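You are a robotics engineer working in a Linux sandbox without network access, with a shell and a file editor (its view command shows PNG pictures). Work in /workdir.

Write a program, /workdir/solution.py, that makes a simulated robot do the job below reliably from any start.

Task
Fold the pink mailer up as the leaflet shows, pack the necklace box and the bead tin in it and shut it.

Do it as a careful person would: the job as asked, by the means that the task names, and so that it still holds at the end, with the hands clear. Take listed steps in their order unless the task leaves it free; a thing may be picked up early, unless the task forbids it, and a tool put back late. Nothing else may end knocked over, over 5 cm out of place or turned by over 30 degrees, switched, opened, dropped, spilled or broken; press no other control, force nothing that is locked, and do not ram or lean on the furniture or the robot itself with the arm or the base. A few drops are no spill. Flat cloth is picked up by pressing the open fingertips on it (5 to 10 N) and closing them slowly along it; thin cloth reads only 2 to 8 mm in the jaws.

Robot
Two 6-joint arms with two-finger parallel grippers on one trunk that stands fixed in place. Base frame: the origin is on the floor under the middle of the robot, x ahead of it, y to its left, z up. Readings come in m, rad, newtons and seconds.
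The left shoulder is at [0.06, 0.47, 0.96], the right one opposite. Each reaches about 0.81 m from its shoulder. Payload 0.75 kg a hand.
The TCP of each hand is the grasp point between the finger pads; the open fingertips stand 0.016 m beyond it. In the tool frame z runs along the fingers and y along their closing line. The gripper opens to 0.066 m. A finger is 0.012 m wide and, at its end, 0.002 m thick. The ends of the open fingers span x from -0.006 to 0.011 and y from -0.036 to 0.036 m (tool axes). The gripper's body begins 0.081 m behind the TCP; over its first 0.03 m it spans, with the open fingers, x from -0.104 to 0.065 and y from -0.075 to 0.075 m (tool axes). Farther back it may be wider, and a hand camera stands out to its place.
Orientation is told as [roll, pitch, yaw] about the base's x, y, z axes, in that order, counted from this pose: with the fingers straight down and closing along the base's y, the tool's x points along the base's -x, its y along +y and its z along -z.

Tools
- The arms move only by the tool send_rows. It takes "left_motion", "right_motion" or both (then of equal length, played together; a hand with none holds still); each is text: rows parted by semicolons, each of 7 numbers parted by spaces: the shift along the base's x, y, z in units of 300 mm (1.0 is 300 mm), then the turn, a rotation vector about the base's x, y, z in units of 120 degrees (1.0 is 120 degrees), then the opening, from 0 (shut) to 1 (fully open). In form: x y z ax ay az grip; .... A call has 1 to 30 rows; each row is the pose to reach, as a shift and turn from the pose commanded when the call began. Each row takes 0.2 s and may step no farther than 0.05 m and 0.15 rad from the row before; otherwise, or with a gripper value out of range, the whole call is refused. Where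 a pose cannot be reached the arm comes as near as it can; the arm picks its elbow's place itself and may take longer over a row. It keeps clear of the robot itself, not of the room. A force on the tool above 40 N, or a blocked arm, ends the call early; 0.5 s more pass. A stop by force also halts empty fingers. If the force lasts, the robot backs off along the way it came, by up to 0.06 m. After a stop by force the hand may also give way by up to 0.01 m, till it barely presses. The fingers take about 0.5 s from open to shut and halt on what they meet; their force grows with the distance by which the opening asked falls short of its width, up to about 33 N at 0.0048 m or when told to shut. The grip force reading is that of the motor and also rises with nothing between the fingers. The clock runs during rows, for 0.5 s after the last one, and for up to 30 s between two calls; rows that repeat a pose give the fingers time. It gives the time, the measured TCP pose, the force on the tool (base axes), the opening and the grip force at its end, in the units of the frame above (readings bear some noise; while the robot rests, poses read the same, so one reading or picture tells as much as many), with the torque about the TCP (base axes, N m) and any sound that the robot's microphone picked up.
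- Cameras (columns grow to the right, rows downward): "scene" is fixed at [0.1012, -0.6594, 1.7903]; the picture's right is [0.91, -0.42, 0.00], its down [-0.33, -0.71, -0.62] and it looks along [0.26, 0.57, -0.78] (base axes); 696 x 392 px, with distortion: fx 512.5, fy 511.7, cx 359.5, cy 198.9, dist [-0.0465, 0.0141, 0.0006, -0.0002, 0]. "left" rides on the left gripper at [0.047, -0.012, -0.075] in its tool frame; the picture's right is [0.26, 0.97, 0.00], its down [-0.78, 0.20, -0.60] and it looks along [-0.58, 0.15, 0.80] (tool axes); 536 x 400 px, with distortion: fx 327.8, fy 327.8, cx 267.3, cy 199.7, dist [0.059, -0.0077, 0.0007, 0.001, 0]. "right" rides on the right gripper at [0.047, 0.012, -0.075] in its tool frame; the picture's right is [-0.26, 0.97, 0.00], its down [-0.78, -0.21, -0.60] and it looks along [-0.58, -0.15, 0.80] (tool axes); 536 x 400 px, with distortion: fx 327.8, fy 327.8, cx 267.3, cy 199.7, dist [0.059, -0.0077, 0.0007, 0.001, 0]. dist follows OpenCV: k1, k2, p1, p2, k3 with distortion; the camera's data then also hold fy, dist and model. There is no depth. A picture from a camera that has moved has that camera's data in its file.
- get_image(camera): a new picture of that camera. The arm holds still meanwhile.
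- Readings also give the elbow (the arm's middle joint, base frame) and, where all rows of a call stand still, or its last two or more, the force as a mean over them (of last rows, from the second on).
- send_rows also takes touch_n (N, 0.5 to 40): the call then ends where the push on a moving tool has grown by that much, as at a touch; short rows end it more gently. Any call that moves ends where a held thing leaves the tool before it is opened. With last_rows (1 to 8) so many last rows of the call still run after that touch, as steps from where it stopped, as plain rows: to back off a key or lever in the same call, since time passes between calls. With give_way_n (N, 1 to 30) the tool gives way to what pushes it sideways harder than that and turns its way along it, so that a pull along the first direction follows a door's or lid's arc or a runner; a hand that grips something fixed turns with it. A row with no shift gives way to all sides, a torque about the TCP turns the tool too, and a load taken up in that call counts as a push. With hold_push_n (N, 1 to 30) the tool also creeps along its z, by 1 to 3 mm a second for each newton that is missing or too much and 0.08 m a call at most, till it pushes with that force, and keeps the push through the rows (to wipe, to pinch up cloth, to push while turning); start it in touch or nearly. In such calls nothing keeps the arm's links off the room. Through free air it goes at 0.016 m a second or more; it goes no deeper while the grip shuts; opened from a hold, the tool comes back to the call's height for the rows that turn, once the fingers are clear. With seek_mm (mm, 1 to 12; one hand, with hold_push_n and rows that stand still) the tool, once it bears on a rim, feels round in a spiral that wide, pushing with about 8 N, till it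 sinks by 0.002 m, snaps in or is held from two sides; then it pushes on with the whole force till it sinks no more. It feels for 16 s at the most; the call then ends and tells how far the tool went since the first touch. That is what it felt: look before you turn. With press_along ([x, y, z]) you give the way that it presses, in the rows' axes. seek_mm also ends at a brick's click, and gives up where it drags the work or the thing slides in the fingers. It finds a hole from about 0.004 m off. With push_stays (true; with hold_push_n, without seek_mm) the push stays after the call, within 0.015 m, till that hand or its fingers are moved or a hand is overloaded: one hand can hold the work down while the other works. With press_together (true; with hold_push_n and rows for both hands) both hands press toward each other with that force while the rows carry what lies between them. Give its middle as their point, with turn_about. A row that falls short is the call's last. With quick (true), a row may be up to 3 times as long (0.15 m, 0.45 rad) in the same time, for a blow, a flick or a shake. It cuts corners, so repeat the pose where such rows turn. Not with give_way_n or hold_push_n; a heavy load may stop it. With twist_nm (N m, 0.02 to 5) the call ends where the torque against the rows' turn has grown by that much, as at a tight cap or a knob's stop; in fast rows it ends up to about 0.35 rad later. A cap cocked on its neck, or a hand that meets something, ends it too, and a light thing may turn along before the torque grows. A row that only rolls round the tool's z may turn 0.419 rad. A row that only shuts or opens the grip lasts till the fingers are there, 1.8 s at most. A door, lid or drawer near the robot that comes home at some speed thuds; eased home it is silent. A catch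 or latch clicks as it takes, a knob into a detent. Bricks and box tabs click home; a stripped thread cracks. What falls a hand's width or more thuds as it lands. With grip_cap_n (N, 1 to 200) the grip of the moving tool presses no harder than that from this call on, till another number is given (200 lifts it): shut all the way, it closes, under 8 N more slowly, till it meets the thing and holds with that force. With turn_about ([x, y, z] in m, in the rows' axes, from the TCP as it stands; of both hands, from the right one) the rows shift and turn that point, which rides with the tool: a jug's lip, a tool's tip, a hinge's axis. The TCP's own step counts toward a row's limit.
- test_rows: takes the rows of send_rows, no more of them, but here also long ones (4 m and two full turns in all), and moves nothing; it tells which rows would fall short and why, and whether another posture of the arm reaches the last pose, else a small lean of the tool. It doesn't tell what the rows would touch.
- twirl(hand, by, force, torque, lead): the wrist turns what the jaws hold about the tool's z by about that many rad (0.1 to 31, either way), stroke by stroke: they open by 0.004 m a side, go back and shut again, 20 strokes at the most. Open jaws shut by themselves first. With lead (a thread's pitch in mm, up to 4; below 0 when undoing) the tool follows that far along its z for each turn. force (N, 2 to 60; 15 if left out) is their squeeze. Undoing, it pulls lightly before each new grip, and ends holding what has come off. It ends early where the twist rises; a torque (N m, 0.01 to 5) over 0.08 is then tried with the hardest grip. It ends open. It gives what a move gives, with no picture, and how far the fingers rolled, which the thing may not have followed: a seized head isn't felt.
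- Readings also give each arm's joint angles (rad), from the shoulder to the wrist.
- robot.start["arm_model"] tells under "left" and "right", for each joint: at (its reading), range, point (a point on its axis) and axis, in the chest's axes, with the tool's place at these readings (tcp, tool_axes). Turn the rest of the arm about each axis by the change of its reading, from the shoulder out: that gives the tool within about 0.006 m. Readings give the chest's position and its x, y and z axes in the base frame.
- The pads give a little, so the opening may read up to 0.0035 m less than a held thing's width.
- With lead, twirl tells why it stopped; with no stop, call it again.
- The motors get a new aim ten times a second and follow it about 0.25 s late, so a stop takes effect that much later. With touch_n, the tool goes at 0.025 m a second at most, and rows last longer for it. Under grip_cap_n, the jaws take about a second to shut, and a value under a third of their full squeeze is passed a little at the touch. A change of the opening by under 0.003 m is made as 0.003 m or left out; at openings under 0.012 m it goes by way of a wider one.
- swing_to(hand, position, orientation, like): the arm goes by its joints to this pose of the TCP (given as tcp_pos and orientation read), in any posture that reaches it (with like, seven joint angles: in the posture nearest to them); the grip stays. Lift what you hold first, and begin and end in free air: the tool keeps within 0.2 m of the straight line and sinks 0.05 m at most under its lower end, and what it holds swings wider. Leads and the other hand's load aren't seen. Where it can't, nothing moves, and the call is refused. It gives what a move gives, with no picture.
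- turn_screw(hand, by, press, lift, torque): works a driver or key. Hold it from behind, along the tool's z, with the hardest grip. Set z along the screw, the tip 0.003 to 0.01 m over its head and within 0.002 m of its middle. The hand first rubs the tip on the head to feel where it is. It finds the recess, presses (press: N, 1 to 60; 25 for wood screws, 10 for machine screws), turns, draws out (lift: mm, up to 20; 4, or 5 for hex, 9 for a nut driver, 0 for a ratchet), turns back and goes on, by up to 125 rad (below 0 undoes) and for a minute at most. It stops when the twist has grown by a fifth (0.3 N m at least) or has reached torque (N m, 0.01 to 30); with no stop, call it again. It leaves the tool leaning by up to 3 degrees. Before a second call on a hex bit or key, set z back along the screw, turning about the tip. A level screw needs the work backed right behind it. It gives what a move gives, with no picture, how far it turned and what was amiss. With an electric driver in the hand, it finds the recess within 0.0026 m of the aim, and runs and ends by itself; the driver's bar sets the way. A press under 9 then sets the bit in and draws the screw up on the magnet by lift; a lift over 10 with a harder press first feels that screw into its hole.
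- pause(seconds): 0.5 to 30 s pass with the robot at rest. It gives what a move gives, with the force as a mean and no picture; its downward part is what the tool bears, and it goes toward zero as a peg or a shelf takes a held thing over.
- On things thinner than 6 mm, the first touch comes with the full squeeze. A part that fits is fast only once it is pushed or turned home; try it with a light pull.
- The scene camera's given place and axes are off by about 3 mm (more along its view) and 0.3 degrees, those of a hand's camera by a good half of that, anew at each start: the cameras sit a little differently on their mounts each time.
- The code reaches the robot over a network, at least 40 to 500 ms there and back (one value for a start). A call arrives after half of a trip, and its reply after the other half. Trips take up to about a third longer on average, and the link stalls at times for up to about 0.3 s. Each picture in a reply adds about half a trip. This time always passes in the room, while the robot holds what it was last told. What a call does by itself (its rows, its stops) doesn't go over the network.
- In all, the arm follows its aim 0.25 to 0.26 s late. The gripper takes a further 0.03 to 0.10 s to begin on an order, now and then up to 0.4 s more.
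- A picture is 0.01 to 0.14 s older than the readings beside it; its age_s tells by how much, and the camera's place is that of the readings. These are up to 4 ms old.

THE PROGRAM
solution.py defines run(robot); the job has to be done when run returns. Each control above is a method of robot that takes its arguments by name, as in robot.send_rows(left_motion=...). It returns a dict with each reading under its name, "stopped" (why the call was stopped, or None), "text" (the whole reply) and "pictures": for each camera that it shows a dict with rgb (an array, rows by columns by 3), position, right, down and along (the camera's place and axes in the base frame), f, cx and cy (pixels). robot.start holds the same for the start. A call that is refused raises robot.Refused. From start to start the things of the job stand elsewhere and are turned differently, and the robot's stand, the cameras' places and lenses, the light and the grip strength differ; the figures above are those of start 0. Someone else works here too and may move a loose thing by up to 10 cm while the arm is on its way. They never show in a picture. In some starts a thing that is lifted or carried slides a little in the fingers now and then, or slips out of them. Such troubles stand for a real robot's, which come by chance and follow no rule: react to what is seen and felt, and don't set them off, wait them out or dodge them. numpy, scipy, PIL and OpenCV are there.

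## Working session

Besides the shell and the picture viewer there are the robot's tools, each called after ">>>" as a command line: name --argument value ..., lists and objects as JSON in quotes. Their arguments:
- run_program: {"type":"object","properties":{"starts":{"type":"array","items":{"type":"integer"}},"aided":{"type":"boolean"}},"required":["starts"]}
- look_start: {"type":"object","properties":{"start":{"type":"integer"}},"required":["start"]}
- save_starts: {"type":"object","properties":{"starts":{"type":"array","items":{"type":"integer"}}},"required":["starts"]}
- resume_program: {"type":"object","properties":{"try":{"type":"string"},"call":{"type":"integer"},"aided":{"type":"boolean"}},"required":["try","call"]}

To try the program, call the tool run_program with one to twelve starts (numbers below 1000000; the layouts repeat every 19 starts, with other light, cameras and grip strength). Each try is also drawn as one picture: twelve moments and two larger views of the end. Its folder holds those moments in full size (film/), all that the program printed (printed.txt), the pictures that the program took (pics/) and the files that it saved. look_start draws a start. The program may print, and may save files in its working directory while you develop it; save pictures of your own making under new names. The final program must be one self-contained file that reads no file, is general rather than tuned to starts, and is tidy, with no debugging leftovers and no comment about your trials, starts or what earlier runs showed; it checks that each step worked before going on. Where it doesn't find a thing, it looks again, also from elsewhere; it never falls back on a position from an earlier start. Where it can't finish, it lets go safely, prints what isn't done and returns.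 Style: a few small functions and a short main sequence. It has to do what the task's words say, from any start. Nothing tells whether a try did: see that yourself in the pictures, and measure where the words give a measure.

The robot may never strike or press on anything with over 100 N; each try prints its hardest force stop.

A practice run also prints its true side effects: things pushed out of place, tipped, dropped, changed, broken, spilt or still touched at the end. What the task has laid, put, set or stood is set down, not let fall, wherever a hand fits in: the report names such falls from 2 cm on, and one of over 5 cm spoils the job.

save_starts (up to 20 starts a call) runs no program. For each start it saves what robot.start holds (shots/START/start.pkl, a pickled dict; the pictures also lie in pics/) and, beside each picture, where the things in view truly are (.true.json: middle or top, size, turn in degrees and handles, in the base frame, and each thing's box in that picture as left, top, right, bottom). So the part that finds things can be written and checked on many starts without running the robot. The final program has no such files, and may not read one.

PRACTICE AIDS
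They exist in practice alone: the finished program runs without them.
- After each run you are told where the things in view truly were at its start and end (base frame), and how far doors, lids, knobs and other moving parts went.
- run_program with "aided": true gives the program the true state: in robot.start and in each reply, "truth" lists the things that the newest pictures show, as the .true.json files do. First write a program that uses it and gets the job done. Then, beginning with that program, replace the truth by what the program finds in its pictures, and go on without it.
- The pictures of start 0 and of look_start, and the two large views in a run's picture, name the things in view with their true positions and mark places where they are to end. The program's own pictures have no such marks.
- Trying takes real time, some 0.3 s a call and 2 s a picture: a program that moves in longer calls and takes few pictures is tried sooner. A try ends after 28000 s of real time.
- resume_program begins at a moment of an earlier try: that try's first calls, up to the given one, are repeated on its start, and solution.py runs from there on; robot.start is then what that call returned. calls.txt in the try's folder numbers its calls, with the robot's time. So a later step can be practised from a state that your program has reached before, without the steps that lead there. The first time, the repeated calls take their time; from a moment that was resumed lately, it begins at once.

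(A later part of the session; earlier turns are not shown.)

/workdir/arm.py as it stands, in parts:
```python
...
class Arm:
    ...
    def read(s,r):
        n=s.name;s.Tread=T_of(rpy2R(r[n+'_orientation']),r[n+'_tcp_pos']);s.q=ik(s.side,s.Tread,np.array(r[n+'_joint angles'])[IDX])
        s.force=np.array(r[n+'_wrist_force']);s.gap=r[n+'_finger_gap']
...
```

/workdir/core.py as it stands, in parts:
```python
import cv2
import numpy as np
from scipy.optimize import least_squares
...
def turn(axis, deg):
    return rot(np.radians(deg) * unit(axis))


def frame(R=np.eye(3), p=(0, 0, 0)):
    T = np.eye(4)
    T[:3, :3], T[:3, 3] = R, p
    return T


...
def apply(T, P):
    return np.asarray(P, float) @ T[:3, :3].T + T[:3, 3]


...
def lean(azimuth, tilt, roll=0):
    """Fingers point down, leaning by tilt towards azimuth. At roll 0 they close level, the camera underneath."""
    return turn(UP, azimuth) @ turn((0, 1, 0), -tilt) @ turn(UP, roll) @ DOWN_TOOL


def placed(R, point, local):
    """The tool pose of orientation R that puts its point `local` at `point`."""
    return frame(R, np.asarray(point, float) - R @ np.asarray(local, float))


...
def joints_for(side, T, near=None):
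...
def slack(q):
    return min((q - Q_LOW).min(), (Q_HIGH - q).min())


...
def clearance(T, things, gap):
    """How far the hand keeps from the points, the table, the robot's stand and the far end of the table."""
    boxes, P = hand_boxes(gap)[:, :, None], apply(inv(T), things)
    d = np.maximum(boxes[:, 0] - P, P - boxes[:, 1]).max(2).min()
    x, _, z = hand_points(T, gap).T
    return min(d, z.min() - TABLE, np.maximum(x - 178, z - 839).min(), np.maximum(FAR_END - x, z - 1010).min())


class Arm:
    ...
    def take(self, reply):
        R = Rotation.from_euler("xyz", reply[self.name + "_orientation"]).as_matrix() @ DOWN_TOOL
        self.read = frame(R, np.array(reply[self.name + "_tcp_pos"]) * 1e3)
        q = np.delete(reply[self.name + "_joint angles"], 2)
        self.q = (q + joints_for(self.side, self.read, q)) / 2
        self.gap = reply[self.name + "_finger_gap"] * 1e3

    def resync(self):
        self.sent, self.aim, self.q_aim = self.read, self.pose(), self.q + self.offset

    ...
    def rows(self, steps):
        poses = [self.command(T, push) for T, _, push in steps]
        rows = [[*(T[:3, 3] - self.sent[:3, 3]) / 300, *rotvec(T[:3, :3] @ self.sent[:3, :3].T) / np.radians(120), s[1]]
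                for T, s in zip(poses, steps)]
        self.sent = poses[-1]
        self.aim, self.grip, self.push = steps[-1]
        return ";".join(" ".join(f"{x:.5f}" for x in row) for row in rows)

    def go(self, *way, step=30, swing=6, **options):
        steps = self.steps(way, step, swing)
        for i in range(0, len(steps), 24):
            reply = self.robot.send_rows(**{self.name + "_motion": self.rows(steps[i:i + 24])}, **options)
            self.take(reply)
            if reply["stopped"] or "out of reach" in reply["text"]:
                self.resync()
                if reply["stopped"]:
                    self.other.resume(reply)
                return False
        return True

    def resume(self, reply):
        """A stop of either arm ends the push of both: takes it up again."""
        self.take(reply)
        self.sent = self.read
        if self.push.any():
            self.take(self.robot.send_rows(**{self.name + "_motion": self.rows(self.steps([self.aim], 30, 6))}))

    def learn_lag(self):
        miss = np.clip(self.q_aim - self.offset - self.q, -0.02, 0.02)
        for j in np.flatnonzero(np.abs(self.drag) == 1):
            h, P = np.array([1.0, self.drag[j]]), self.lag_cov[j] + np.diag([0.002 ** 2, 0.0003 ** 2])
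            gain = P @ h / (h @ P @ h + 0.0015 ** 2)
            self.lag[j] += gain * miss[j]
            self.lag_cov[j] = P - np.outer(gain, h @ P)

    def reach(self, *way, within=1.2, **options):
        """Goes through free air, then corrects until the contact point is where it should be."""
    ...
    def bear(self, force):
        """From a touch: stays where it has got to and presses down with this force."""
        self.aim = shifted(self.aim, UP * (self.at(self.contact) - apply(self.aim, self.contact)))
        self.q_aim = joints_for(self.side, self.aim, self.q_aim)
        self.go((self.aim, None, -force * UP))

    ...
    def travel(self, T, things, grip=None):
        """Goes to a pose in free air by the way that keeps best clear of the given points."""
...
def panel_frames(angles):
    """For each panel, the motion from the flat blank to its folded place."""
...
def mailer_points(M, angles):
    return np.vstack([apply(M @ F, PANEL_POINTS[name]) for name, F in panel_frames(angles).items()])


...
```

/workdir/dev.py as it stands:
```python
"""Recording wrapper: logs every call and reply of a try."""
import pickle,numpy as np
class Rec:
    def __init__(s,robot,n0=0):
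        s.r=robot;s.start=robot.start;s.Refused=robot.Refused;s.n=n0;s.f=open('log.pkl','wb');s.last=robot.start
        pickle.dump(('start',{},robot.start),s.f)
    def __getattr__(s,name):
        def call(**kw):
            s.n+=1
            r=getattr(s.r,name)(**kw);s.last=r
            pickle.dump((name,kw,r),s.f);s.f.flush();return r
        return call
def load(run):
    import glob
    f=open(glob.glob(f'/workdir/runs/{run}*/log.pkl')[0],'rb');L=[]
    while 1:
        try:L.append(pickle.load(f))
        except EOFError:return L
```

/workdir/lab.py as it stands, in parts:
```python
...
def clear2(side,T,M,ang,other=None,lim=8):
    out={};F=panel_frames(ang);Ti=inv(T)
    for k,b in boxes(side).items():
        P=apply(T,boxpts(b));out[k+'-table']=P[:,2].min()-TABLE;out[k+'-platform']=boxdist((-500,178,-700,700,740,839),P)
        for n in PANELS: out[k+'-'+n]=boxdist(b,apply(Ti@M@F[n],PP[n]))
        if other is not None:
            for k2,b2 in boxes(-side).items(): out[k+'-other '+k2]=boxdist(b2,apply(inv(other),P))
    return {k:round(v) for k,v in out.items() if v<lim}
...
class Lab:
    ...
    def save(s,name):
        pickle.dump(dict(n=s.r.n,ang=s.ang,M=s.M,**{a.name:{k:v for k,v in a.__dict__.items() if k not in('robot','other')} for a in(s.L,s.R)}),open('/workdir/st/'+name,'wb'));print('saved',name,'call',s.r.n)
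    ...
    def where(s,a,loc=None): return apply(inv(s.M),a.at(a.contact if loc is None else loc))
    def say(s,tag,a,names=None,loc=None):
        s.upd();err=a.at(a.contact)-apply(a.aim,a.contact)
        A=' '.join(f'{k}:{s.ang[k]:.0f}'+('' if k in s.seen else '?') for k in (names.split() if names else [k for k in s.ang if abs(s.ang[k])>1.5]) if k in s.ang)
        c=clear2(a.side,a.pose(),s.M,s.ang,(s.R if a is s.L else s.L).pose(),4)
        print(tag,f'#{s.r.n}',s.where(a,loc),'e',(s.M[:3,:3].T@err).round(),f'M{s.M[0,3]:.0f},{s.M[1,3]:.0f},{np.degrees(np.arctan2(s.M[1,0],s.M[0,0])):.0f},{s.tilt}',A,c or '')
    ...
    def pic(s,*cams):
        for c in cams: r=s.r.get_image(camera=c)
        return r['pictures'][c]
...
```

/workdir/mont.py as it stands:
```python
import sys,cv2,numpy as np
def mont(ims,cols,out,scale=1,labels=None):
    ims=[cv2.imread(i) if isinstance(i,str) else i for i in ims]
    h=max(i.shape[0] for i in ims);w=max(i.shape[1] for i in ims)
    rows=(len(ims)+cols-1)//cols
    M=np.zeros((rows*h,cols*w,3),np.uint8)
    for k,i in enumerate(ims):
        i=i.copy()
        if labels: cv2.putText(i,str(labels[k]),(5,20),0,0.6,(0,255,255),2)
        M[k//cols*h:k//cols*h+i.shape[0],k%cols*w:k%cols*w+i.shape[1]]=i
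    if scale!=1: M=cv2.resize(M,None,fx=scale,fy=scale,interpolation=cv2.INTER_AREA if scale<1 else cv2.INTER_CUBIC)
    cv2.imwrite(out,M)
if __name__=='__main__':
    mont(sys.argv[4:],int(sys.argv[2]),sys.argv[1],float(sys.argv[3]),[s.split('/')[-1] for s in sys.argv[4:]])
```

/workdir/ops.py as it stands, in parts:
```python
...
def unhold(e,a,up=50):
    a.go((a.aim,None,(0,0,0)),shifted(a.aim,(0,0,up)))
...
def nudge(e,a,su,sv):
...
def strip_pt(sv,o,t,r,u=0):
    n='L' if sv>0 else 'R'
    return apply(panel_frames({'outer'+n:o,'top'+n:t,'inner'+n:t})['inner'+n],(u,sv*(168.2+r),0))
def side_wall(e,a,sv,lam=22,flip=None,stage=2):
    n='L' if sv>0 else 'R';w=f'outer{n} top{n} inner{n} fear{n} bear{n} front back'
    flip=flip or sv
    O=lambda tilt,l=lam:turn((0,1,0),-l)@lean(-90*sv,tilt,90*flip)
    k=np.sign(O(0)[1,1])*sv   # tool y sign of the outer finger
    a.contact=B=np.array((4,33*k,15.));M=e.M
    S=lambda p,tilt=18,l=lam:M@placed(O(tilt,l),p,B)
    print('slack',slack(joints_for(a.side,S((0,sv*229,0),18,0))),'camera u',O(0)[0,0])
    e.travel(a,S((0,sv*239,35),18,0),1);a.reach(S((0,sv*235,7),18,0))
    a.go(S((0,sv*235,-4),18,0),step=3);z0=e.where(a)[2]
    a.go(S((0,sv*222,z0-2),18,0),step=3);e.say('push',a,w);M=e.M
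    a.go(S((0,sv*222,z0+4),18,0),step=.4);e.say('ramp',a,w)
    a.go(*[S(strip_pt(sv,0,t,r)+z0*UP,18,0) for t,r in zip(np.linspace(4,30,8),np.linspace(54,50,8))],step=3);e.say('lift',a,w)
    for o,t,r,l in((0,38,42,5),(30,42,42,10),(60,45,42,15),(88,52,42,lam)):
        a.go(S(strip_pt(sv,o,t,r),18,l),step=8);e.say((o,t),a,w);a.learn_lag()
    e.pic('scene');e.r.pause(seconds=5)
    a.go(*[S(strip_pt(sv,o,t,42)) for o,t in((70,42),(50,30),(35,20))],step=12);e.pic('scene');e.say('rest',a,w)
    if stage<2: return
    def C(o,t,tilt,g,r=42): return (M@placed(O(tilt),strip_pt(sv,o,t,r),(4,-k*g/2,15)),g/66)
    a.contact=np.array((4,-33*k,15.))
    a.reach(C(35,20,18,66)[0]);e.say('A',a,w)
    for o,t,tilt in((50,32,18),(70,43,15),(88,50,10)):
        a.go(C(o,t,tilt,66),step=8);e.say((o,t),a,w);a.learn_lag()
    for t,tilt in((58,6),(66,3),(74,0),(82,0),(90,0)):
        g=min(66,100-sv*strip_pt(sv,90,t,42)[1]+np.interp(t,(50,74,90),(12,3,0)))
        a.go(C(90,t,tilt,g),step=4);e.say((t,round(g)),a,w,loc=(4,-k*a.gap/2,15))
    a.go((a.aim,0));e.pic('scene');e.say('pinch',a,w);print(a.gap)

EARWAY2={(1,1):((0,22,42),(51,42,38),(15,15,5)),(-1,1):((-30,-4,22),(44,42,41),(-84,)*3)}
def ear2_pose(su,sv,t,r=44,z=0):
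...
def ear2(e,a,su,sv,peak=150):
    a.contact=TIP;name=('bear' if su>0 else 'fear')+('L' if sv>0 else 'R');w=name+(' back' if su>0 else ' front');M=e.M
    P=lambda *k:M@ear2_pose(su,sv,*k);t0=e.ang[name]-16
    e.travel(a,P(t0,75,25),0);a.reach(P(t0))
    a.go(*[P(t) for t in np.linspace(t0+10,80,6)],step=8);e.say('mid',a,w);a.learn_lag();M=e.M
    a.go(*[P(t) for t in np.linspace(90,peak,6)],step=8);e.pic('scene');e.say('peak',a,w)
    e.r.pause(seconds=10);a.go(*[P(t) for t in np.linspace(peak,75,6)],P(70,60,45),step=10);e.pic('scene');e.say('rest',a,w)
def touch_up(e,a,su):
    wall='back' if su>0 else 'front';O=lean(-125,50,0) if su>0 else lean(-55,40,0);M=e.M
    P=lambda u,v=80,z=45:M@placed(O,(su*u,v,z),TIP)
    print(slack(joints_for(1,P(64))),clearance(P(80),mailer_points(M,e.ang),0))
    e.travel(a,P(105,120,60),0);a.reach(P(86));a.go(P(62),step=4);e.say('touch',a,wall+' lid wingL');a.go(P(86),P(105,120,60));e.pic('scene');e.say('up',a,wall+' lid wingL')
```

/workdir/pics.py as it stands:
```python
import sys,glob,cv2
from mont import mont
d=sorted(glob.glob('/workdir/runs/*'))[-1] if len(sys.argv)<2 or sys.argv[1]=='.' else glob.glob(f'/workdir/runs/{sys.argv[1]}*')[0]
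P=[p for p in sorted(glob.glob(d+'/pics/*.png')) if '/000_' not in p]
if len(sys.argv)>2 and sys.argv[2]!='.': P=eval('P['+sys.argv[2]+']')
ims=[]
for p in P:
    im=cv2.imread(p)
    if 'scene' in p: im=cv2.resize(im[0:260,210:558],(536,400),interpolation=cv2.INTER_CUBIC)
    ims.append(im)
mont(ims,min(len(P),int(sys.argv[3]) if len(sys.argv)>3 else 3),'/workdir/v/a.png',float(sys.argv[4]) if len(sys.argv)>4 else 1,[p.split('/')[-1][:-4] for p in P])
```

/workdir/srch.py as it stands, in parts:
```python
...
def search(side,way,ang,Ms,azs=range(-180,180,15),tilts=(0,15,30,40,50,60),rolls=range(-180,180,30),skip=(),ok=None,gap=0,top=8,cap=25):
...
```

```bash
cd /workdir; python3 - <<'E'
s=open('ops.py').read()
a=s.index("def side_wall");b=s.index("EARWAY2=")
s=s[:a]+'''def side_wall(e,a,sv,lam=20,flip=1):
    n='L' if sv>0 else 'R';w=f'outer{n} top{n} inner{n} fear{n} bear{n} front back'
    O=lambda tilt,l=lam:turn((0,1,0),-l)@lean(-90*sv,tilt,90*flip)
    k=np.sign(O(0)[1,1])*sv   # tool y sign of the outer finger
    a.contact=B=np.array((4,33*k,15.));M=e.M
    S=lambda v,z:M@placed(O(18,0),(0,sv*v,z),B)
    e.travel(a,S(239,35),1);a.reach(S(235,7))
    a.go(S(235,-4),step=3);z0=e.where(a)[2]
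    a.go(S(222,z0-2),step=3);e.say('push',a,w);M=e.M
    a.go(S(222,z0+4),step=.4);e.say('ramp',a,w)
    a.go(*[S(*(strip_pt(sv,0,t,r)[1:]*(sv,1)+(0,z0))) for t,r in zip(np.linspace(4,32,8),np.linspace(54,52,8))],step=3);e.say('lift',a,w)
    e.r.pause(seconds=3)
    a.go(S(245,45),step=8);e.say('off',a,w);M=e.M
    def C(v,z,tilt,l,g): return (M@placed(O(tilt,l),(0,sv*v,z),(4,-k*g/2,15)),g/66)
    def D(o,t,*rest): return C(*strip_pt(sv,o,t,42)[1:]*(sv,1),*rest)
    a.contact=TIP;a.go(C(300,50,18,0,66));a.go(C(260,45,38,0,0));a.reach(C(242,z0+7,38,0,0))
    a.go(C(214,z0+9,38,0,0),step=5);e.say('under',a,w)
    for p in(C(202,34,38,0,0),D(20,25,38,4,0),D(45,25,32,10,15),D(68,27,25,16,40),D(88,32,16,lam,66),D(90,42,10,lam,66)):
        a.go(p,step=8);e.say('roll',a,w,loc=(4,-k*a.gap/2,15));a.learn_lag()
    for t,tilt in((50,8),(58,6),(66,3),(74,0),(82,0),(90,0)):
        g=min(66,100-sv*strip_pt(sv,90,t,42)[1]+np.interp(t,(50,74,90),(10,2,0)))
        a.go(D(90,t,tilt,lam,g),step=4);e.say((t,round(g)),a,w,loc=(4,-k*a.gap/2,15))
    a.go((a.aim,0));e.pic('scene');e.say('pinch',a,w);print(a.gap)
'''+s[b:]
a=s.index("def touch_up")
s=s[:a]+'''def square(e,a,su,sv=1):
    wall='back' if su>0 else 'front';name=('bear' if su>0 else 'fear')+('L' if sv>0 else 'R');w=f'{wall} {name} lid';M=e.M;W0=e.ang[wall];a.contact=TIP
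    def P(W,up=0):
        l=(22 if su>0 else 22)+su*(W-W0)
        return M@placed(turn((0,1,0),-l)@lean(-90*sv,0,90),apply(panel_frames({wall:W,name:90})[name],(su*(61.5+33),sv*(95+35),1.4)),TIP+(0,0,up))
    e.travel(a,P(W0,45),.6);a.reach(P(W0));a.go((a.aim,0));e.say('shut',a,w)
    a.go(P(96),step=4);e.say('pull',a,w);a.go(P(90));a.go((a.aim,.6));a.go(P(90,50));e.pic('scene');e.say('up',a,w)
'''
open('ops.py','w').write(s)
E
cat > solution.py <<'E'
import sys;sys.path.insert(0,'/workdir')
from ops import *
def run(robot):
    e=Lab(robot,'d1');L,R=e.L,e.R
    for su in(-1,1): nudge(e,L,su,1);ear2(e,L,su,1)
    e.save('e1')
    for su in(1,-1): square(e,L,su)
    e.save('e2')
    side_wall(e,L,1,20,1);e.save('e3')
E
cat > t.py <<'E'
from ops import *
M=frame(turn(UP,-2),(395,128,740))
for su in(1,-1):
  for W0,W in((73,73),(73,96)):
    wall='back' if su>0 else 'front';name=('bear' if su>0 else 'fear')+'L';sv=1
    l=22+su*(W-W0);ang=dict(back=73 if su>0 else 86,front=73);ang[wall]=min(W,91)
    T=M@placed(turn((0,1,0),-l)@lean(-90*sv,0,90),apply(panel_frames({wall:W,name:90})[name],(su*(61.5+33),sv*(95+35),1.4)),TIP)
    print(su,W,slack(joints_for(1,T)),clear2(1,T,M,ang,None,20))
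E
python3 t.py
```

```text
1 73 0.38758228952127893 {'d405-lid': 16, 'd405-tuck': 16, 'd405-wingL': 19}
1 96 0.3845300745280622 {'cam-front': -10, 'cam-fearL': -2}
-1 73 0.3456178482263865 {}
-1 96 0.691057317120021 {'d405-lid': -15, 'd405-tuck': 0, 'd405-wingL': -16}
```

```bash
cd /workdir; sed -i 's/l=(22 if su>0 else 22)+su\*(W-W0)/l=27+su*np.interp(W,(W0,96),(-6,6))/' ops.py
```

```text
(no output)
```

>>> resume_program --try "027_start10" --call 129 --aided true

```text
start 10: the program ran to its end; ended at 516 s after 112 calls; force stops 0; side effects: order box right inner is still touched; order box left side is still touched; order box left inner is still touched; picture: runs/039_start10/film.png
truly, at the start (base frame, m): pink mailer middle [0.315, 0.112, 0.741], turned -89.0 degrees; necklace box middle [0.33, -0.316, 0.758], turned 129.0 degrees; pink mailer inside top [0.319, 0.112, 0.743], turned -89.0 degrees; bead tin middle [0.415, -0.257, 0.757], turned -55.0 degrees; pink mailer front wall middle [0.222, 0.11, 0.741], turned to 0.0 degrees (shut 90.0, open 0.0); pink mailer right outer wall middle [0.317, -0.018, 0.741], turned to 0.0 degrees (shut 90.0, open 0.0); pink mailer right front ear middle [0.226, -0.012, 0.741], turned to -0.0 degrees (shut 90.0, open 0.0); pink mailer right wall top middle [0.318, -0.052, 0.741], turned to 0.0 degrees (shut 90.0, open 0.0); pink mailer right inner wall middle [0.319, -0.087, 0.741], turned to 0.0 degrees (shut 90.0, open 0.0); pink mailer back wall middle [0.408, 0.114, 0.741], turned to -0.0 degrees (shut 90.0, open 0.0); pink mailer right back ear middle [0.409, -0.008, 0.741], turned to 0.0 degrees (shut 90.0, open 0.0); blue bead board middle [0.362, -0.294, 0.744], turned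 125.0 degrees; pink mailer left front ear middle [0.22, 0.233, 0.741], turned to -0.0 degrees (shut 90.0, open 0.0); pink mailer left outer wall middle [0.312, 0.242, 0.741], turned to 0.0 degrees (shut 90.0, open 0.0); pink mailer left back ear middle [0.404, 0.237, 0.741], turned to 0.0 degrees (shut 90.0, open 0.0); pink mailer left wall top middle [0.311, 0.277, 0.741], turned to 0.0 degrees (shut 90.0, open 0.0)
truly, at the end (base frame, m): pink mailer middle [0.403, 0.125, 0.741], turned -94.0 degrees; necklace box middle [0.33, -0.316, 0.758], turned 129.0 degrees; pink mailer inside top [0.407, 0.125, 0.743], turned -94.0 degrees; bead tin middle [0.415, -0.257, 0.757], turned -55.0 degrees; pink mailer left wall top middle [0.41, 0.221, 0.804], turned to 93.8 degrees (shut 90.0, open 0.0); pink mailer left inner wall middle [0.409, 0.208, 0.775], turned to 68.7 degrees (shut 90.0, open 0.0); pink mailer left outer wall middle [0.41, 0.224, 0.773], turned to 89.1 degrees (shut 90.0, open 0.0); pink mailer right inner wall middle [0.39, -0.074, 0.741], turned to 0.1 degrees (shut 90.0, open 0.0); pink mailer left back ear middle [0.446, 0.218, 0.774], turned to 89.4 degrees (shut 90.0, open 0.0); pink mailer left front ear middle [0.374, 0.223, 0.774], turned to 89.4 degrees (shut 90.0, open 0.0); pink mailer right wall top middle [0.392, -0.039, 0.741], turned to -0.1 degrees (shut 90.0, open 0.0); pink mailer right outer wall middle [0.395, -0.005, 0.742], turned to 0.0 degrees (shut 90.0, open 0.0); pink mailer right front ear middle [0.329, 0.008, 0.771], turned to -4.9 degrees (shut 90.0, open 0.0); pink mailer left lid wing middle [0.481, 0.231, 0.865], turned to 0.0 degrees (shut 90.0, open 0.0); pink mailer back wall middle [0.467, 0.121, 0.773], turned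 to 85.9 degrees (shut 90.0, open 0.0); pink mailer front wall middle [0.34, 0.129, 0.773], turned to 85.9 degrees (shut 90.0, open 0.0)
truly, parts that move: pink mailer front wall turns from 90 (shut) to 0 (open) degrees: 0 at the start, 0 to 92.2 on the way, 85.9 at the end; pink mailer right outer wall turns from 90 (shut) to 0 (open) degrees: 0 at the start, 0 to 0.8 on the way, 0 at the end; pink mailer right front ear turns from 90 (shut) to 0 (open) degrees: -0 at the start, -5 to -0 on the way, -4.9 at the end; pink mailer right wall top turns from 90 (shut) to 0 (open) degrees: 0 at the start, -0.1 to 0 on the way, -0.1 at the end; pink mailer right inner wall turns from 90 (shut) to 0 (open) degrees: 0 at the start, 0 to 0.1 on the way, 0.1 at the end; pink mailer back wall turns from 90 (shut) to 0 (open) degrees: -0 at the start, -0 to 90.3 on the way, 85.9 at the end; pink mailer right back ear turns from 90 (shut) to 0 (open) degrees: 0 at the start, -9.9 to 0 on the way, -9.8 at the end; pink mailer left front ear turns from 90 (shut) to 0 (open) degrees: -0 at the start, -1.7 to 145.5 on the way, 89.4 at the end
:-0? 
up #205 [-47.1  94.5  80.6] e [ 0. -1.  1.] M400,127,-3,0 front:86 fearL:87 lid:-0? 
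saved e2 call 205
push #215 [ -0.5 235.1  -1.9] e [-1. 13.  2.] M400,127,-3,0 outerL:0 topL:0 innerL:0 fearL:87 bearL:87 front:86? back:89? 
ramp #216 [  0.2 231.8   1. ] e [ 1. 10. -1.] M401,127,-3,0 outerL:1 topL:0 innerL:0 fearL:87 bearL:87 front:86? back:89? 
lift #217 [ -1.9 205.6  51.6] e [ 3. 14.  2.] M402,126,-4,0 outerL:-0 topL:27 innerL:29 fearL:87 bearL:87 front:86? back:89? 
off #219 [ -6.9 245.1  45.4] e [-1. -1.  0.] M402,126,-4,0 outerL:-0 topL:10 innerL:12 fearL:87 bearL:87 front:86? back:89? 
under #226 [  0.7 226.2   6.7] e [ 2. 12. -0.] M403,126,-4,0 outerL:-0 topL:10 innerL:12 fearL:87 bearL:87 front:86? back:89? 
roll #227 [  1.8 209.4  33.4] e [ 3.  7. -1.] M403,126,-4,0 outerL:1 topL:23 innerL:26 fearL:87 bearL:87 front:86? back:89? 
roll #228 [ -0.4 177.8  67.2] e [ 1. -0.  0.] M403,126,-4,1 outerL:15 topL:31 innerL:32 fearL:87 bearL:87 front:86? back:89? 
roll #229 [ -2.2 143.1  93.4] e [-2.  0. -1.] M402,126,-4,1 outerL:43 topL:30 innerL:28 fearL:87 bearL:87 front:86? back:89? 
roll #230 [ -2.3  97.8 103.5] e [-2. -2.  0.] M402,126,-4,0 outerL:72 topL:27 innerL:26 fearL:87 bearL:87 front:86? back:89? 
roll #231 [-2.2 60.2 89.1] e [-2. -1. -2.] M402,126,-4,0 outerL:90 topL:33 innerL:30 fearL:90 bearL:90 front:86? back:89? 
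roll #232 [-1.2 53.4 75. ] e [-1.  1. -0.] M402,126,-4,0 outerL:90 topL:50 innerL:32 fearL:90 bearL:90 front:86 back:89? {'d405-tuck': 0}
(50, 58) #233 [-0.2 51.2 62.5] e [-0. -0. -0.] M402,126,-4,0 outerL:90 topL:64 innerL:32 fearL:90 bearL:90 front:86 back:86 
(58, 53) #234 [ 0.6 51.  51.6] e [ 1. -4.  1.] M402,126,-4,0 outerL:90 topL:78 innerL:31 fearL:90 bearL:90 front:86 back:86 
(66, 45) #235 [ 1.2 57.7 41.4] e [ 1. -2.  1.] M402,126,-4,0 outerL:90 topL:92 innerL:30 fearL:90 bearL:90 front:86 back:86 
(74, 34) #236 [ 3.7 70.1 34. ] e [4. 1. 3.] M402,126,-4,0 outerL:90 topL:98 innerL:45 fearL:90 bearL:90 front:86 back:86 
!! 237 ['stopped in row 2 (left hand): the held thing left the tool; the commanded pose is now the measured one']
(82, 22) #238 [ 4.  81.1 30.2] e [0. 0. 0.] M403,125,-4,0 outerL:90 topL:98 innerL:61 fearL:90 bearL:90 front:86 back:86 
(90, 10) #239 [ 5.1 83.3 30.4] e [ 6. -3.  8.] M403,125,-4,0 outerL:89 topL:95 innerL:66 fearL:89 bearL:89 front:86 back:86 
pinch #241 [ 5.  92.7 30.3] e [ 6. -3.  8.] M403,125,-4,0 outerL:89 topL:94 innerL:69 fearL:89 bearL:89 front:86 back:86 
18.9
saved e3 call 241
```

```bash
cd /workdir; python3 - <<'E'
s=open('ops.py').read()
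a=s.index("    for t,tilt in((50,8)");b=s.index("EARWAY2=")
s=s[:a]+'''    for t,tilt,g in((50,8,60),(58,5,55),(66,2,48),(72,0,41)):
        a.go(D(90,t,tilt,lam,g),step=4)
    e.say('caged',a,w,loc=(4,-k*a.gap/2,15));e.save('e2b')
    for g,z in((32,34),(24,35),(17,36),(11,36)):
        a.go(C(101-g,z,0,lam,g),step=2);e.say(g,a,w,loc=(4,-k*a.gap/2,15))
    a.go((a.aim,0));e.pic('scene');e.say('pinch',a,w);print(a.gap)
'''+s[b:]
open('ops.py','w').write(s)
s=open('core.py').read()
a=s.index("    def go(self");b=s.index("    def resume(")
s=s[:a]+'''    def go(self, *way, step=30, swing=6, **options):
        """Follows the waypoints. Card that springs out of the fingers is no reason to stop."""
        steps = self.steps(way, step, swing)
        while steps:
            part, steps = steps[:24], steps[24:]
            reply = self.robot.send_rows(**{self.name + "_motion": self.rows(part)}, **options)
            self.take(reply)
            if reply["stopped"]:
                self.other.resume(reply)
            if "left the tool" in reply["text"]:
                self.sent = self.read
                steps = part[int(re.search(r"in row (\\d+)", reply["text"])[1]) - 1:] + steps
            elif reply["stopped"] or "out of reach" in reply["text"]:
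                self.resync()
                return False
        return True

'''+s[b:]
s=s.replace("import cv2\n","import re\n\nimport cv2\n",1)
open('core.py','w').write(s)
E
cat > solution.py <<'E'
import sys;sys.path.insert(0,'/workdir')
from ops import *
def run(robot):
    e=Lab(robot,'e2');L,R=e.L,e.R
    side_wall(e,L,1,24,1);e.save('e3')
    L.go((L.aim,.6));L.go(L.aim@frame(p=(0,0,-60)));e.pic('left','scene');e.say('free',L)
E
grep -n "stopped" runs/039_start10/printed.txt; python3 - <<'E'
import sys;sys.path.insert(0,'/workdir')
import dev
for n,kw,r in dev.load('039'):
    if r.get('stopped'): print(r['stopped']);print(r['text'][:300]);print(r.keys())
E
```

```text
38:!! 237 ['stopped in row 2 (left hand): the held thing left the tool; the commanded pose is now the measured one']
stopped in row 2 (left hand): the held thing left the tool; the commanded pose is now the measured one
time: 511.9
left_tcp_pos: [0.4093, 0.2056, 0.7909]
left_orientation: [0.038, -0.391, -0.211]
left_wrist_force: [1.4, -0.2, 2.2]
left_ft_torque: [-0.09, 0.09, -0.07]
left_finger_gap: 0.0211
left_gripper_force: 6.6
left_joint angles: [0.752, 0.442, 0.0, 2.004, -0.567, 0.44, 1.035]
left_elbow: [0.193, 
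dict_keys(['stopped', 'text', 'time', 'left_tcp_pos', 'left_orientation', 'left_wrist_force', 'left_ft_torque', 'left_finger_gap', 'left_gripper_force', 'left_joint angles', 'left_elbow', 'right_tcp_pos', 'right_orientation', 'right_wrist_force', 'right_ft_torque', 'right_finger_gap', 'right_gripper_force', 'right_joint angles', 'right_elbow', "left joints allow a turn about the tool's z of", 'chest position', 'chest axes', 'stopped in row 2 (left hand)', 'truth', 'pictures'])
```

>>> resume_program --try "039_start10" --call 205 --aided true

```text
start 10: the program ran to its end; ended at 521 s after 41 calls; force stops 0; side effects: order box right inner is still touched; picture: runs/040_start10/film.png
truly, at the start (base frame, m): pink mailer middle [0.315, 0.112, 0.741], turned -89.0 degrees; necklace box middle [0.33, -0.316, 0.758], turned 129.0 degrees; pink mailer inside top [0.319, 0.112, 0.743], turned -89.0 degrees; bead tin middle [0.415, -0.257, 0.757], turned -55.0 degrees; pink mailer front wall middle [0.222, 0.11, 0.741], turned to 0.0 degrees (shut 90.0, open 0.0); pink mailer right outer wall middle [0.317, -0.018, 0.741], turned to 0.0 degrees (shut 90.0, open 0.0); pink mailer right front ear middle [0.226, -0.012, 0.741], turned to -0.0 degrees (shut 90.0, open 0.0); pink mailer right wall top middle [0.318, -0.052, 0.741], turned to 0.0 degrees (shut 90.0, open 0.0); pink mailer right inner wall middle [0.319, -0.087, 0.741], turned to 0.0 degrees (shut 90.0, open 0.0); pink mailer back wall middle [0.408, 0.114, 0.741], turned to -0.0 degrees (shut 90.0, open 0.0); pink mailer right back ear middle [0.409, -0.008, 0.741], turned to 0.0 degrees (shut 90.0, open 0.0); blue bead board middle [0.362, -0.294, 0.744], turned 125.0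 degrees; pink mailer left front ear middle [0.22, 0.233, 0.741], turned to -0.0 degrees (shut 90.0, open 0.0); pink mailer left outer wall middle [0.312, 0.242, 0.741], turned to 0.0 degrees (shut 90.0, open 0.0); pink mailer left back ear middle [0.404, 0.237, 0.741], turned to 0.0 degrees (shut 90.0, open 0.0); pink mailer left wall top middle [0.311, 0.277, 0.741], turned to 0.0 degrees (shut 90.0, open 0.0)
truly, at the end (base frame, m): pink mailer middle [0.403, 0.126, 0.742], turned -94.0 degrees; necklace box middle [0.33, -0.316, 0.758], turned 129.0 degrees; pink mailer inside top [0.407, 0.125, 0.743], turned -94.0 degrees; bead tin middle [0.415, -0.257, 0.757], turned -55.0 degrees; pink mailer right inner wall middle [0.39, -0.073, 0.741], turned to 0.1 degrees (shut 90.0, open 0.0); pink mailer right wall top middle [0.392, -0.039, 0.741], turned to -0.1 degrees (shut 90.0, open 0.0); pink mailer left inner wall middle [0.411, 0.236, 0.816], turned to 34.6 degrees (shut 90.0, open 0.0); pink mailer right outer wall middle [0.395, -0.004, 0.741], turned to -0.0 degrees (shut 90.0, open 0.0); pink mailer left front ear middle [0.374, 0.224, 0.774], turned to 86.7 degrees (shut 90.0, open 0.0); pink mailer left wall top middle [0.413, 0.262, 0.794], turned to 56.7 degrees (shut 90.0, open 0.0); pink mailer right front ear middle [0.329, 0.008, 0.771], turned to -4.9 degrees (shut 90.0, open 0.0); pink mailer left outer wall middle [0.411, 0.243, 0.766], turned to 51.5 degrees (shut 90.0, open 0.0); pink mailer left lid wing middle [0.481, 0.231, 0.865], turned to 0.0 degrees (shut 90.0, open 0.0); pink mailer left back ear middle [0.446, 0.219, 0.774], turned to 87.0 degrees (shut 90.0, open 0.0); pink mailer right back ear middle [0.464, -0.001, 0.771],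 turned to -9.8 degrees (shut 90.0, open 0.0); pink mailer front wall middle [0.34, 0.13, 0.773], turned to 85.9 degrees (shut 90.0, open 0.0)
truly, parts that move: pink mailer front wall turns from 90 (shut) to 0 (open) degrees: 0 at the start, 0 to 92.2 on the way, 85.9 at the end; pink mailer right outer wall turns from 90 (shut) to 0 (open) degrees: 0 at the start, -0.1 to 2 on the way, -0 at the end; pink mailer right front ear turns from 90 (shut) to 0 (open) degrees: -0 at the start, -5 to -0 on the way, -4.9 at the end; pink mailer right wall top turns from 90 (shut) to 0 (open) degrees: 0 at the start, -0.1 to 0 on the way, -0.1 at the end; pink mailer right inner wall turns from 90 (shut) to 0 (open) degrees: 0 at the start, 0 to 0.1 on the way, 0.1 at the end; pink mailer back wall turns from 90 (shut) to 0 (open) degrees: -0 at the start, -0 to 90.3 on the way, 85.9 at the end; pink mailer right back ear turns from 90 (shut) to 0 (open) degrees: 0 at the start, -9.9 to 0 on the way, -9.8 at the end; pink mailer left front ear turns from 90 (shut) to 0 (open) degrees: -0 at the start, -1.7 to 145.5 on the way, 86.7 at the end
push #213 [ -1.4 235.2  -1.8] e [-1. 13.  2.] M400,127,-3,0 outerL:0 topL:0 innerL:0 fearL:87 bearL:87 front:86? back:89? 
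ramp #214 [  0.8 231.5   1. ] e [ 2. 10. -1.] M401,127,-3,0 outerL:1 topL:0 innerL:0 fearL:87 bearL:87 front:86? back:89? 
lift #215 [  1.8 206.9  50.6] e [ 3. 15.  1.] M401,126,-3,0 outerL:-0 topL:22 innerL:32 fearL:87 bearL:87 front:86? back:89? 
off #217 [ -7.7 247.1  44.8] e [-1.  1. -0.] M402,126,-4,0 outerL:-0 topL:7 innerL:14 fearL:87 bearL:87 front:86? back:89? 
under #224 [  0.9 225.3   6.1] e [ 2. 11. -1.] M403,126,-4,0 outerL:-0 topL:7 innerL:16 fearL:87 bearL:87 front:86? back:89? 
roll #225 [  1.6 207.1  33. ] e [ 3.  5. -1.] M403,126,-4,0 outerL:1 topL:20 innerL:32 fearL:87 bearL:87 front:86? back:89? 
roll #226 [  1.2 179.5  66. ] e [ 1.  1. -1.] M402,126,-4,1 outerL:16 topL:24 innerL:38 fearL:87 bearL:87 front:86? back:89? 
roll #227 [  2.7 142.2  94.6] e [-1. -1.  0.] M401,126,-3,0 outerL:46 topL:22 innerL:33 fearL:87 bearL:87 front:86? back:89? 
roll #228 [  0.5  98.9 103.8] e [-2. -1.  1.] M401,126,-3,0 outerL:74 topL:20 innerL:30 fearL:87 bearL:87 front:86? back:89? 
roll #229 [ 0.2 60.2 87.6] e [-2. -1. -4.] M401,126,-3,0 outerL:90 topL:28 innerL:38 fearL:90 bearL:90 front:86? back:89? 
roll #230 [ 1.1 51.5 75.1] e [-1. -1. -0.] M401,126,-3,0 outerL:90 topL:43 innerL:41 fearL:90 bearL:90 front:86 back:89? 
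caged #234 [ 2.2 63.9 36.2] e [ 0. -3.  3.] M401,126,-3,0 outerL:89 topL:93 innerL:42 fearL:89 bearL:89 front:86 back:86 
saved e2b call 234
!! 235 ['stopped in row 1 (left hand): the held thing left the tool; the commanded pose is now the measured one']
32 #237 [ 1.2 70.  35.2] e [0. 1. 1.] M402,126,-3,0 outerL:90 topL:97 innerL:45 fearL:91 bearL:90 front:86 back:86 
24 #238 [ 0.7 75.6 39.2] e [ 2. -1.  4.] M403,126,-4,1 outerL:90 topL:97 innerL:52 fearL:90 bearL:90 front:86 back:86 
17 #239 [ 1.4 81.8 40.7] e [ 2. -1.  5.] M403,126,-4,1 outerL:90 topL:98 innerL:63 fearL:90 bearL:90 front:86 back:86 
11 #240 [ 1.  83.6 42.3] e [ 3. -4.  6.] M404,125,-4,2 outerL:89 topL:97 innerL:65 fearL:89 bearL:89 front:86 back:86 
pinch #242 [ 1.1 92.1 42.2] e [ 3. -4.  6.] M404,125,-4,2 outerL:89 topL:97 innerL:65 fearL:89 bearL:89 front:86 back:86 
17.4
saved e3 call 242
free #246 [-24.9  89.   97.3] e [ 0. -6.  7.] M403,126,-4,0 front:86 fearR:-5 back:86? bearR:-10 fearL:87 outerL:52 bearL:87 topL:57 innerL:35
```

```bash
cd /workdir; cat > solution.py <<'E'
import sys;sys.path.insert(0,'/workdir')
from ops import *
def run(robot):
    e=Lab(robot,'e2b');L,R=e.L,e.R;a=L;sv=1;lam=24;flip=1;n='L';M=e.M
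    w=f'outer{n} top{n} inner{n} fear{n} bear{n} front back'
    O=lambda tilt,l=lam:turn((0,1,0),-l)@lean(-90*sv,tilt,90*flip)
    k=np.sign(O(0)[1,1])*sv
    def C(v,z,tilt,l,g): return (M@placed(O(tilt,l),(0,sv*v,z),(4,-k*g/2,15)),g/66)
    for g,z in((38,22),(34,12),(26,11),(18,11),(11,11)):
        a.go(C(101-g,z,0,lam,g),step=3);e.say(g,a,w,loc=(4,-k*a.gap/2,15))
    a.go((a.aim,0));e.pic('scene');e.say('pinch',a,w);print(a.gap,e.r.last['text'][:0]);e.save('e3')
    L.go((L.aim,.2));e.say('ease',a,w);L.go((L.aim,.5));L.go(L.aim@frame(p=(0,0,-70)));e.pic('left','scene');e.say('free',L)
E
```

```text
(no output)
```

>>> resume_program --try "040_start10" --call 234 --aided true

```text
start 10: the program ran to its end; ended at 529 s after 17 calls; force stops 0; side effects: order box right inner is still touched; picture: runs/041_start10/film.png
truly, at the start (base frame, m): pink mailer middle [0.315, 0.112, 0.741], turned -89.0 degrees; necklace box middle [0.33, -0.316, 0.758], turned 129.0 degrees; pink mailer inside top [0.319, 0.112, 0.743], turned -89.0 degrees; bead tin middle [0.415, -0.257, 0.757], turned -55.0 degrees; pink mailer front wall middle [0.222, 0.11, 0.741], turned to 0.0 degrees (shut 90.0, open 0.0); pink mailer right outer wall middle [0.317, -0.018, 0.741], turned to 0.0 degrees (shut 90.0, open 0.0); pink mailer right front ear middle [0.226, -0.012, 0.741], turned to -0.0 degrees (shut 90.0, open 0.0); pink mailer right wall top middle [0.318, -0.052, 0.741], turned to 0.0 degrees (shut 90.0, open 0.0); pink mailer right inner wall middle [0.319, -0.087, 0.741], turned to 0.0 degrees (shut 90.0, open 0.0); pink mailer back wall middle [0.408, 0.114, 0.741], turned to -0.0 degrees (shut 90.0, open 0.0); pink mailer right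 back ear middle [0.409, -0.008, 0.741], turned to 0.0 degrees (shut 90.0, open 0.0); blue bead board middle [0.362, -0.294, 0.744], turned 125.0 degrees; pink mailer left front ear middle [0.22, 0.233, 0.741], turned to -0.0 degrees (shut 90.0, open 0.0); pink mailer left outer wall middle [0.312, 0.242, 0.741], turned to 0.0 degrees (shut 90.0, open 0.0); pink mailer left back ear middle [0.404, 0.237, 0.741], turned to 0.0 degrees (shut 90.0, open 0.0); pink mailer left wall top middle [0.311, 0.277, 0.741], turned to 0.0 degrees (shut 90.0, open 0.0)
truly, at the end (base frame, m): pink mailer middle [0.403, 0.126, 0.741], turned -94.0 degrees; necklace box middle [0.33, -0.316, 0.758], turned 129.0 degrees; pink mailer inside top [0.407, 0.125, 0.743], turned -94.0 degrees; bead tin middle [0.415, -0.257, 0.757], turned -55.0 degrees; pink mailer right inner wall middle [0.39, -0.073, 0.741], turned to 0.1 degrees (shut 90.0, open 0.0); pink mailer left wall top middle [0.409, 0.221, 0.806], turned to 69.5 degrees (shut 90.0, open 0.0); pink mailer right wall top middle [0.392, -0.039, 0.741], turned to -0.1 degrees (shut 90.0, open 0.0); pink mailer left front ear middle [0.372, 0.223, 0.774], turned to 89.6 degrees (shut 90.0, open 0.0); pink mailer left inner wall middle [0.408, 0.217, 0.776], turned to 109.0 degrees (shut 90.0, open 0.0); pink mailer left outer wall middle [0.409, 0.224, 0.773], turned to 89.8 degrees (shut 90.0, open 0.0); pink mailer right outer wall middle [0.395, -0.004, 0.742], turned to 0.0 degrees (shut 90.0, open 0.0); pink mailer right front ear middle [0.329, 0.008, 0.771], turned to -4.9 degrees (shut 90.0, open 0.0); pink mailer left back ear middle [0.445, 0.218, 0.774], turned to 89.6 degrees (shut 90.0, open 0.0); pink mailer left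 lid wing middle [0.48, 0.231, 0.865], turned to 0.0 degrees (shut 90.0, open 0.0); pink mailer front wall middle [0.339, 0.13, 0.773], turned to 85.9 degrees (shut 90.0, open 0.0); pink mailer right back ear middle [0.463, 0.0, 0.771], turned to -9.8 degrees (shut 90.0, open 0.0)
truly, parts that move: pink mailer front wall turns from 90 (shut) to 0 (open) degrees: 0 at the start, 0 to 86 on the way, 85.9 at the end; pink mailer right outer wall turns from 90 (shut) to 0 (open) degrees: 0 at the start, 0 to 0.8 on the way, 0 at the end; pink mailer right front ear turns from 90 (shut) to 0 (open) degrees: -0 at the start, -4.9 to -0 on the way, -4.9 at the end; pink mailer right wall top turns from 90 (shut) to 0 (open) degrees: 0 at the start, -0.1 to 0 on the way, -0.1 at the end; pink mailer right inner wall turns from 90 (shut) to 0 (open) degrees: 0 at the start, 0 to 0.2 on the way, 0.1 at the end; pink mailer back wall turns from 90 (shut) to 0 (open) degrees: -0 at the start, -0 to 85.9 on the way, 85.9 at the end; pink mailer right back ear turns from 90 (shut) to 0 (open) degrees: 0 at the start, -9.8 to 0 on the way, -9.8 at the end; pink mailer left front ear turns from 90 (shut) to 0 (open) degrees: -0 at the start, -0 to 90.2 on the way, 89.6 at the end
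38 #236 [ 2.3 64.  25. ] e [3. 1. 3.] M402,126,-3,0 outerL:90 topL:98 innerL:46 fearL:90 bearL:90 front:86 back:86 
!! 237 ['stopped in row 4 (left hand): the held thing left the tool; the commanded pose is now the measured one']
34 #239 [ 1.2 69.2 14.8] e [3. 2. 3.] M402,126,-4,0 outerL:90 topL:98 innerL:56 fearL:90 bearL:90 front:86 back:86 
!! 240 ['stopped in row 2 (left hand): the held thing left the tool; the commanded pose is now the measured one']
26 #242 [ 1.9 77.4 15.7] e [3. 2. 4.] M402,126,-3,0 outerL:89 topL:96 innerL:66 fearL:89 bearL:89 front:86 back:86 
18 #243 [ 1.3 80.5 18.6] e [ 4. -1.  7.] M402,126,-4,1 outerL:89 topL:87 innerL:79 fearL:89 bearL:89 front:86 back:86 
11 #244 [ 0.2 83.7 18.9] e [ 4. -3.  8.] M403,126,-4,1 outerL:89 topL:80 innerL:89 fearL:89 bearL:89 front:86 back:86 
pinch #246 [-0.1 96.9 17.7] e [4. 2. 7.] M403,126,-4,0 outerL:90 topL:70 innerL:110 fearL:90 bearL:90 front:86 back:86 
8.6 
saved e3 call 246
ease #247 [-0.1 95.8 17.8] e [4. 0. 7.] M403,126,-4,0 outerL:90 topL:70 innerL:109 fearL:90 bearL:90 front:86 back:86 
free #251 [-30.4  90.5  80.8] e [ 2. -4.  6.] M403,126,-4,0 front:86 fearR:-5 back:86? bearR:-10 fearL:90 outerL:90 bearL:90 topL:70 innerL:109
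```

```bash
cd /workdir; python3 - <<'E'
import dev
L=dev.load('041')
for n,kw,r in L:
    ks=[k for k in r if not k.startswith(('left','right','chest','truth','pictures','text','time','stopped'))]
    print(n,round(r.get('time',0)),r.get('left_finger_gap'),r.get('left_gripper_force'),ks,[l for l in r.get('text','').split('\n') if 'sound' in l or 'click' in l or 'heard' in l])
for t in L[-1][2]['truth']:
    if 'left' in t['name'] or 'mailer'==t['name'][-6:]: print(t)
E
python3 pics.py . -2: 2 1.3
```

```text
start 507 0.0391 0.4 ['arm_model'] []
get_image 0 None None ['taken'] []
send_rows 510 0.0376 1.5 [] []
send_rows 512 0.033 1.6 [] []
send_rows 513 0.0329 1.7 [] []
send_rows 514 0.033 1.4 [] []
send_rows 516 0.025 4.1 [] []
send_rows 518 0.025 3.5 [] []
send_rows 519 0.025 3.6 [] []
send_rows 520 0.0209 17.6 [] []
send_rows 522 0.0179 20.7 [] []
send_rows 523 0.0086 19.6 [] []
get_image 0 None None ['taken'] []
send_rows 525 0.0135 0.0 [] []
send_rows 526 0.0325 0.0 [] []
send_rows 528 0.0325 0.1 [] []
get_image 0 None None ['taken'] []
get_image 0 None None ['taken'] []
{'name': 'pink mailer', 'centre': [0.403, 0.126, 0.741], 'size': [0.196, 0.123, 0.003], 'yaw': -94.0, 'tilt': 0, 'foot_top_z': [0.74, 0.743]}
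{'name': 'pink mailer left wall top', 'centre': [0.409, 0.221, 0.806], 'moves': 'turns', 'axis': [1.0, -0.06, 0.0], 'pivot': [0.409, 0.224, 0.805], 'now': 69.5, 'shut_open': [90.0, 0.0]}
{'name': 'pink mailer left front ear', 'centre': [0.372, 0.223, 0.774], 'handles': [[0.395, 0.222, 0.771]], 'moves': 'turns', 'axis': [0.07, 0.0, -1.0], 'pivot': [0.345, 0.224, 0.774], 'now': 89.6, 'shut_open': [90.0, 0.0]}
{'name': 'pink mailer left inner wall', 'centre': [0.408, 0.217, 0.776], 'handles': [[0.408, 0.216, 0.753]], 'moves': 'turns', 'axis': [1.0, -0.06, 0.0], 'pivot': [0.408, 0.218, 0.807], 'now': 109.0, 'shut_open': [90.0, 0.0]}
{'name': 'pink mailer left outer wall', 'centre': [0.409, 0.224, 0.773], 'moves': 'turns', 'axis': [1.0, -0.06, 0.0], 'pivot': [0.409, 0.224, 0.741], 'now': 89.8, 'shut_open': [90.0, 0.0]}
{'name': 'pink mailer left back ear', 'centre': [0.445, 0.218, 0.774], 'handles': [[0.423, 0.22, 0.771]], 'moves': 'turns', 'axis': [0.07, 0.0, 1.0], 'pivot': [0.472, 0.216, 0.774], 'now': 89.6, 'shut_open': [90.0, 0.0]}
{'name': 'pink mailer left lid wing', 'centre': [0.48, 0.231, 0.865], 'handles': [[0.482, 0.254, 0.878]], 'moves': 'turns', 'axis': [0.07, 0.0, 1.0], 'pivot': [0.478, 0.208, 0.862], 'now': 0.0, 'shut_open': [90.0, 0.0]}
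```

View /workdir/v/a.png

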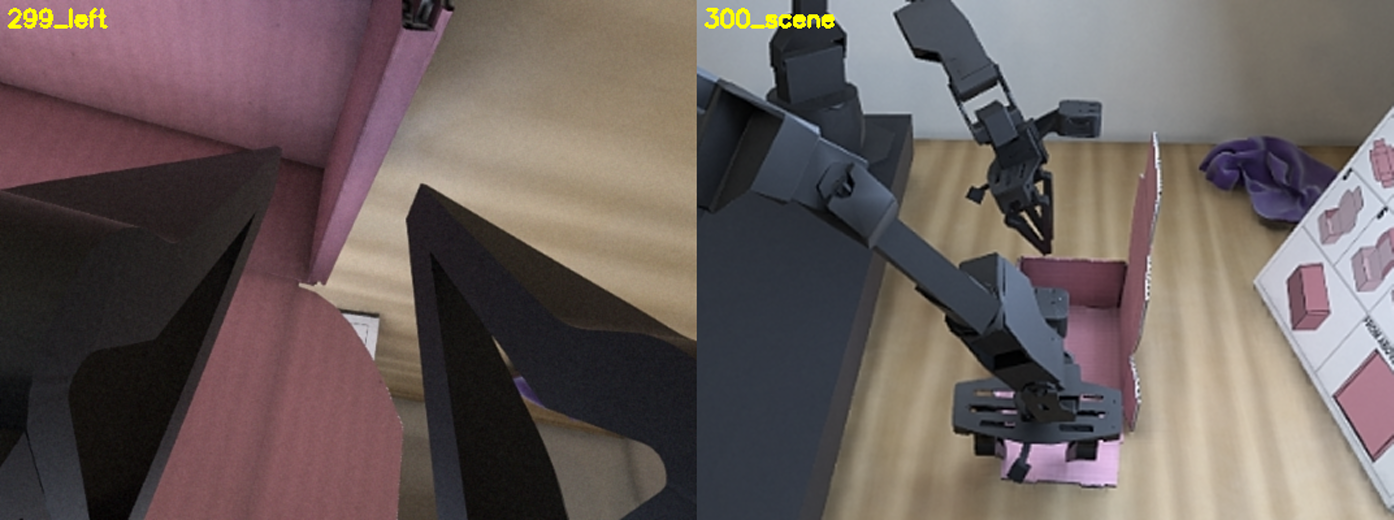

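```bash
cd /workdir; cat > solution.py <<'E'
import sys;sys.path.insert(0,'/workdir')
from ops import *
def run(robot):
    e=Lab(robot,'e3');L,R=e.L,e.R;a=L;sv=1;lam=24;flip=1;n='L';M=e.M
    w=f'outer{n} top{n} inner{n} fear{n} bear{n} front back'
    O=lambda tilt,l=lam:turn((0,1,0),-l)@lean(-90*sv,tilt,90*flip)
    P=lambda z:M@placed(O(0),(0,sv*95,z),TIP)
    a.contact=TIP
    a.go((a.aim,.3));a.reach(P(40));a.go((a.aim,0),grip_cap_n=8);print(a.gap,e.r.last['left_gripper_force'])
    for z in(30,20,10,0): a.go(P(z),step=3);e.say(z,a,w)
    a.go((P(20),.4));a.go(P(90),grip_cap_n=200);e.pic('scene');e.say('free',a,w)
    Q=lambda z:M@placed(lean(0,25,90),(0,sv*94,z),TIP)
    print(clearance(Q(66),mailer_points(M,e.ang),0),slack(joints_for(1,Q(66))))
    e.travel(a,Q(85),0);a.reach(Q(72));a.go(Q(63),step=3)
    for F in(5,10,15,22): a.bear(F);e.say(F,a,w)
    unhold(e,a);e.pic('scene');e.say('free',a,w)
E
```

```text
(no output)
```

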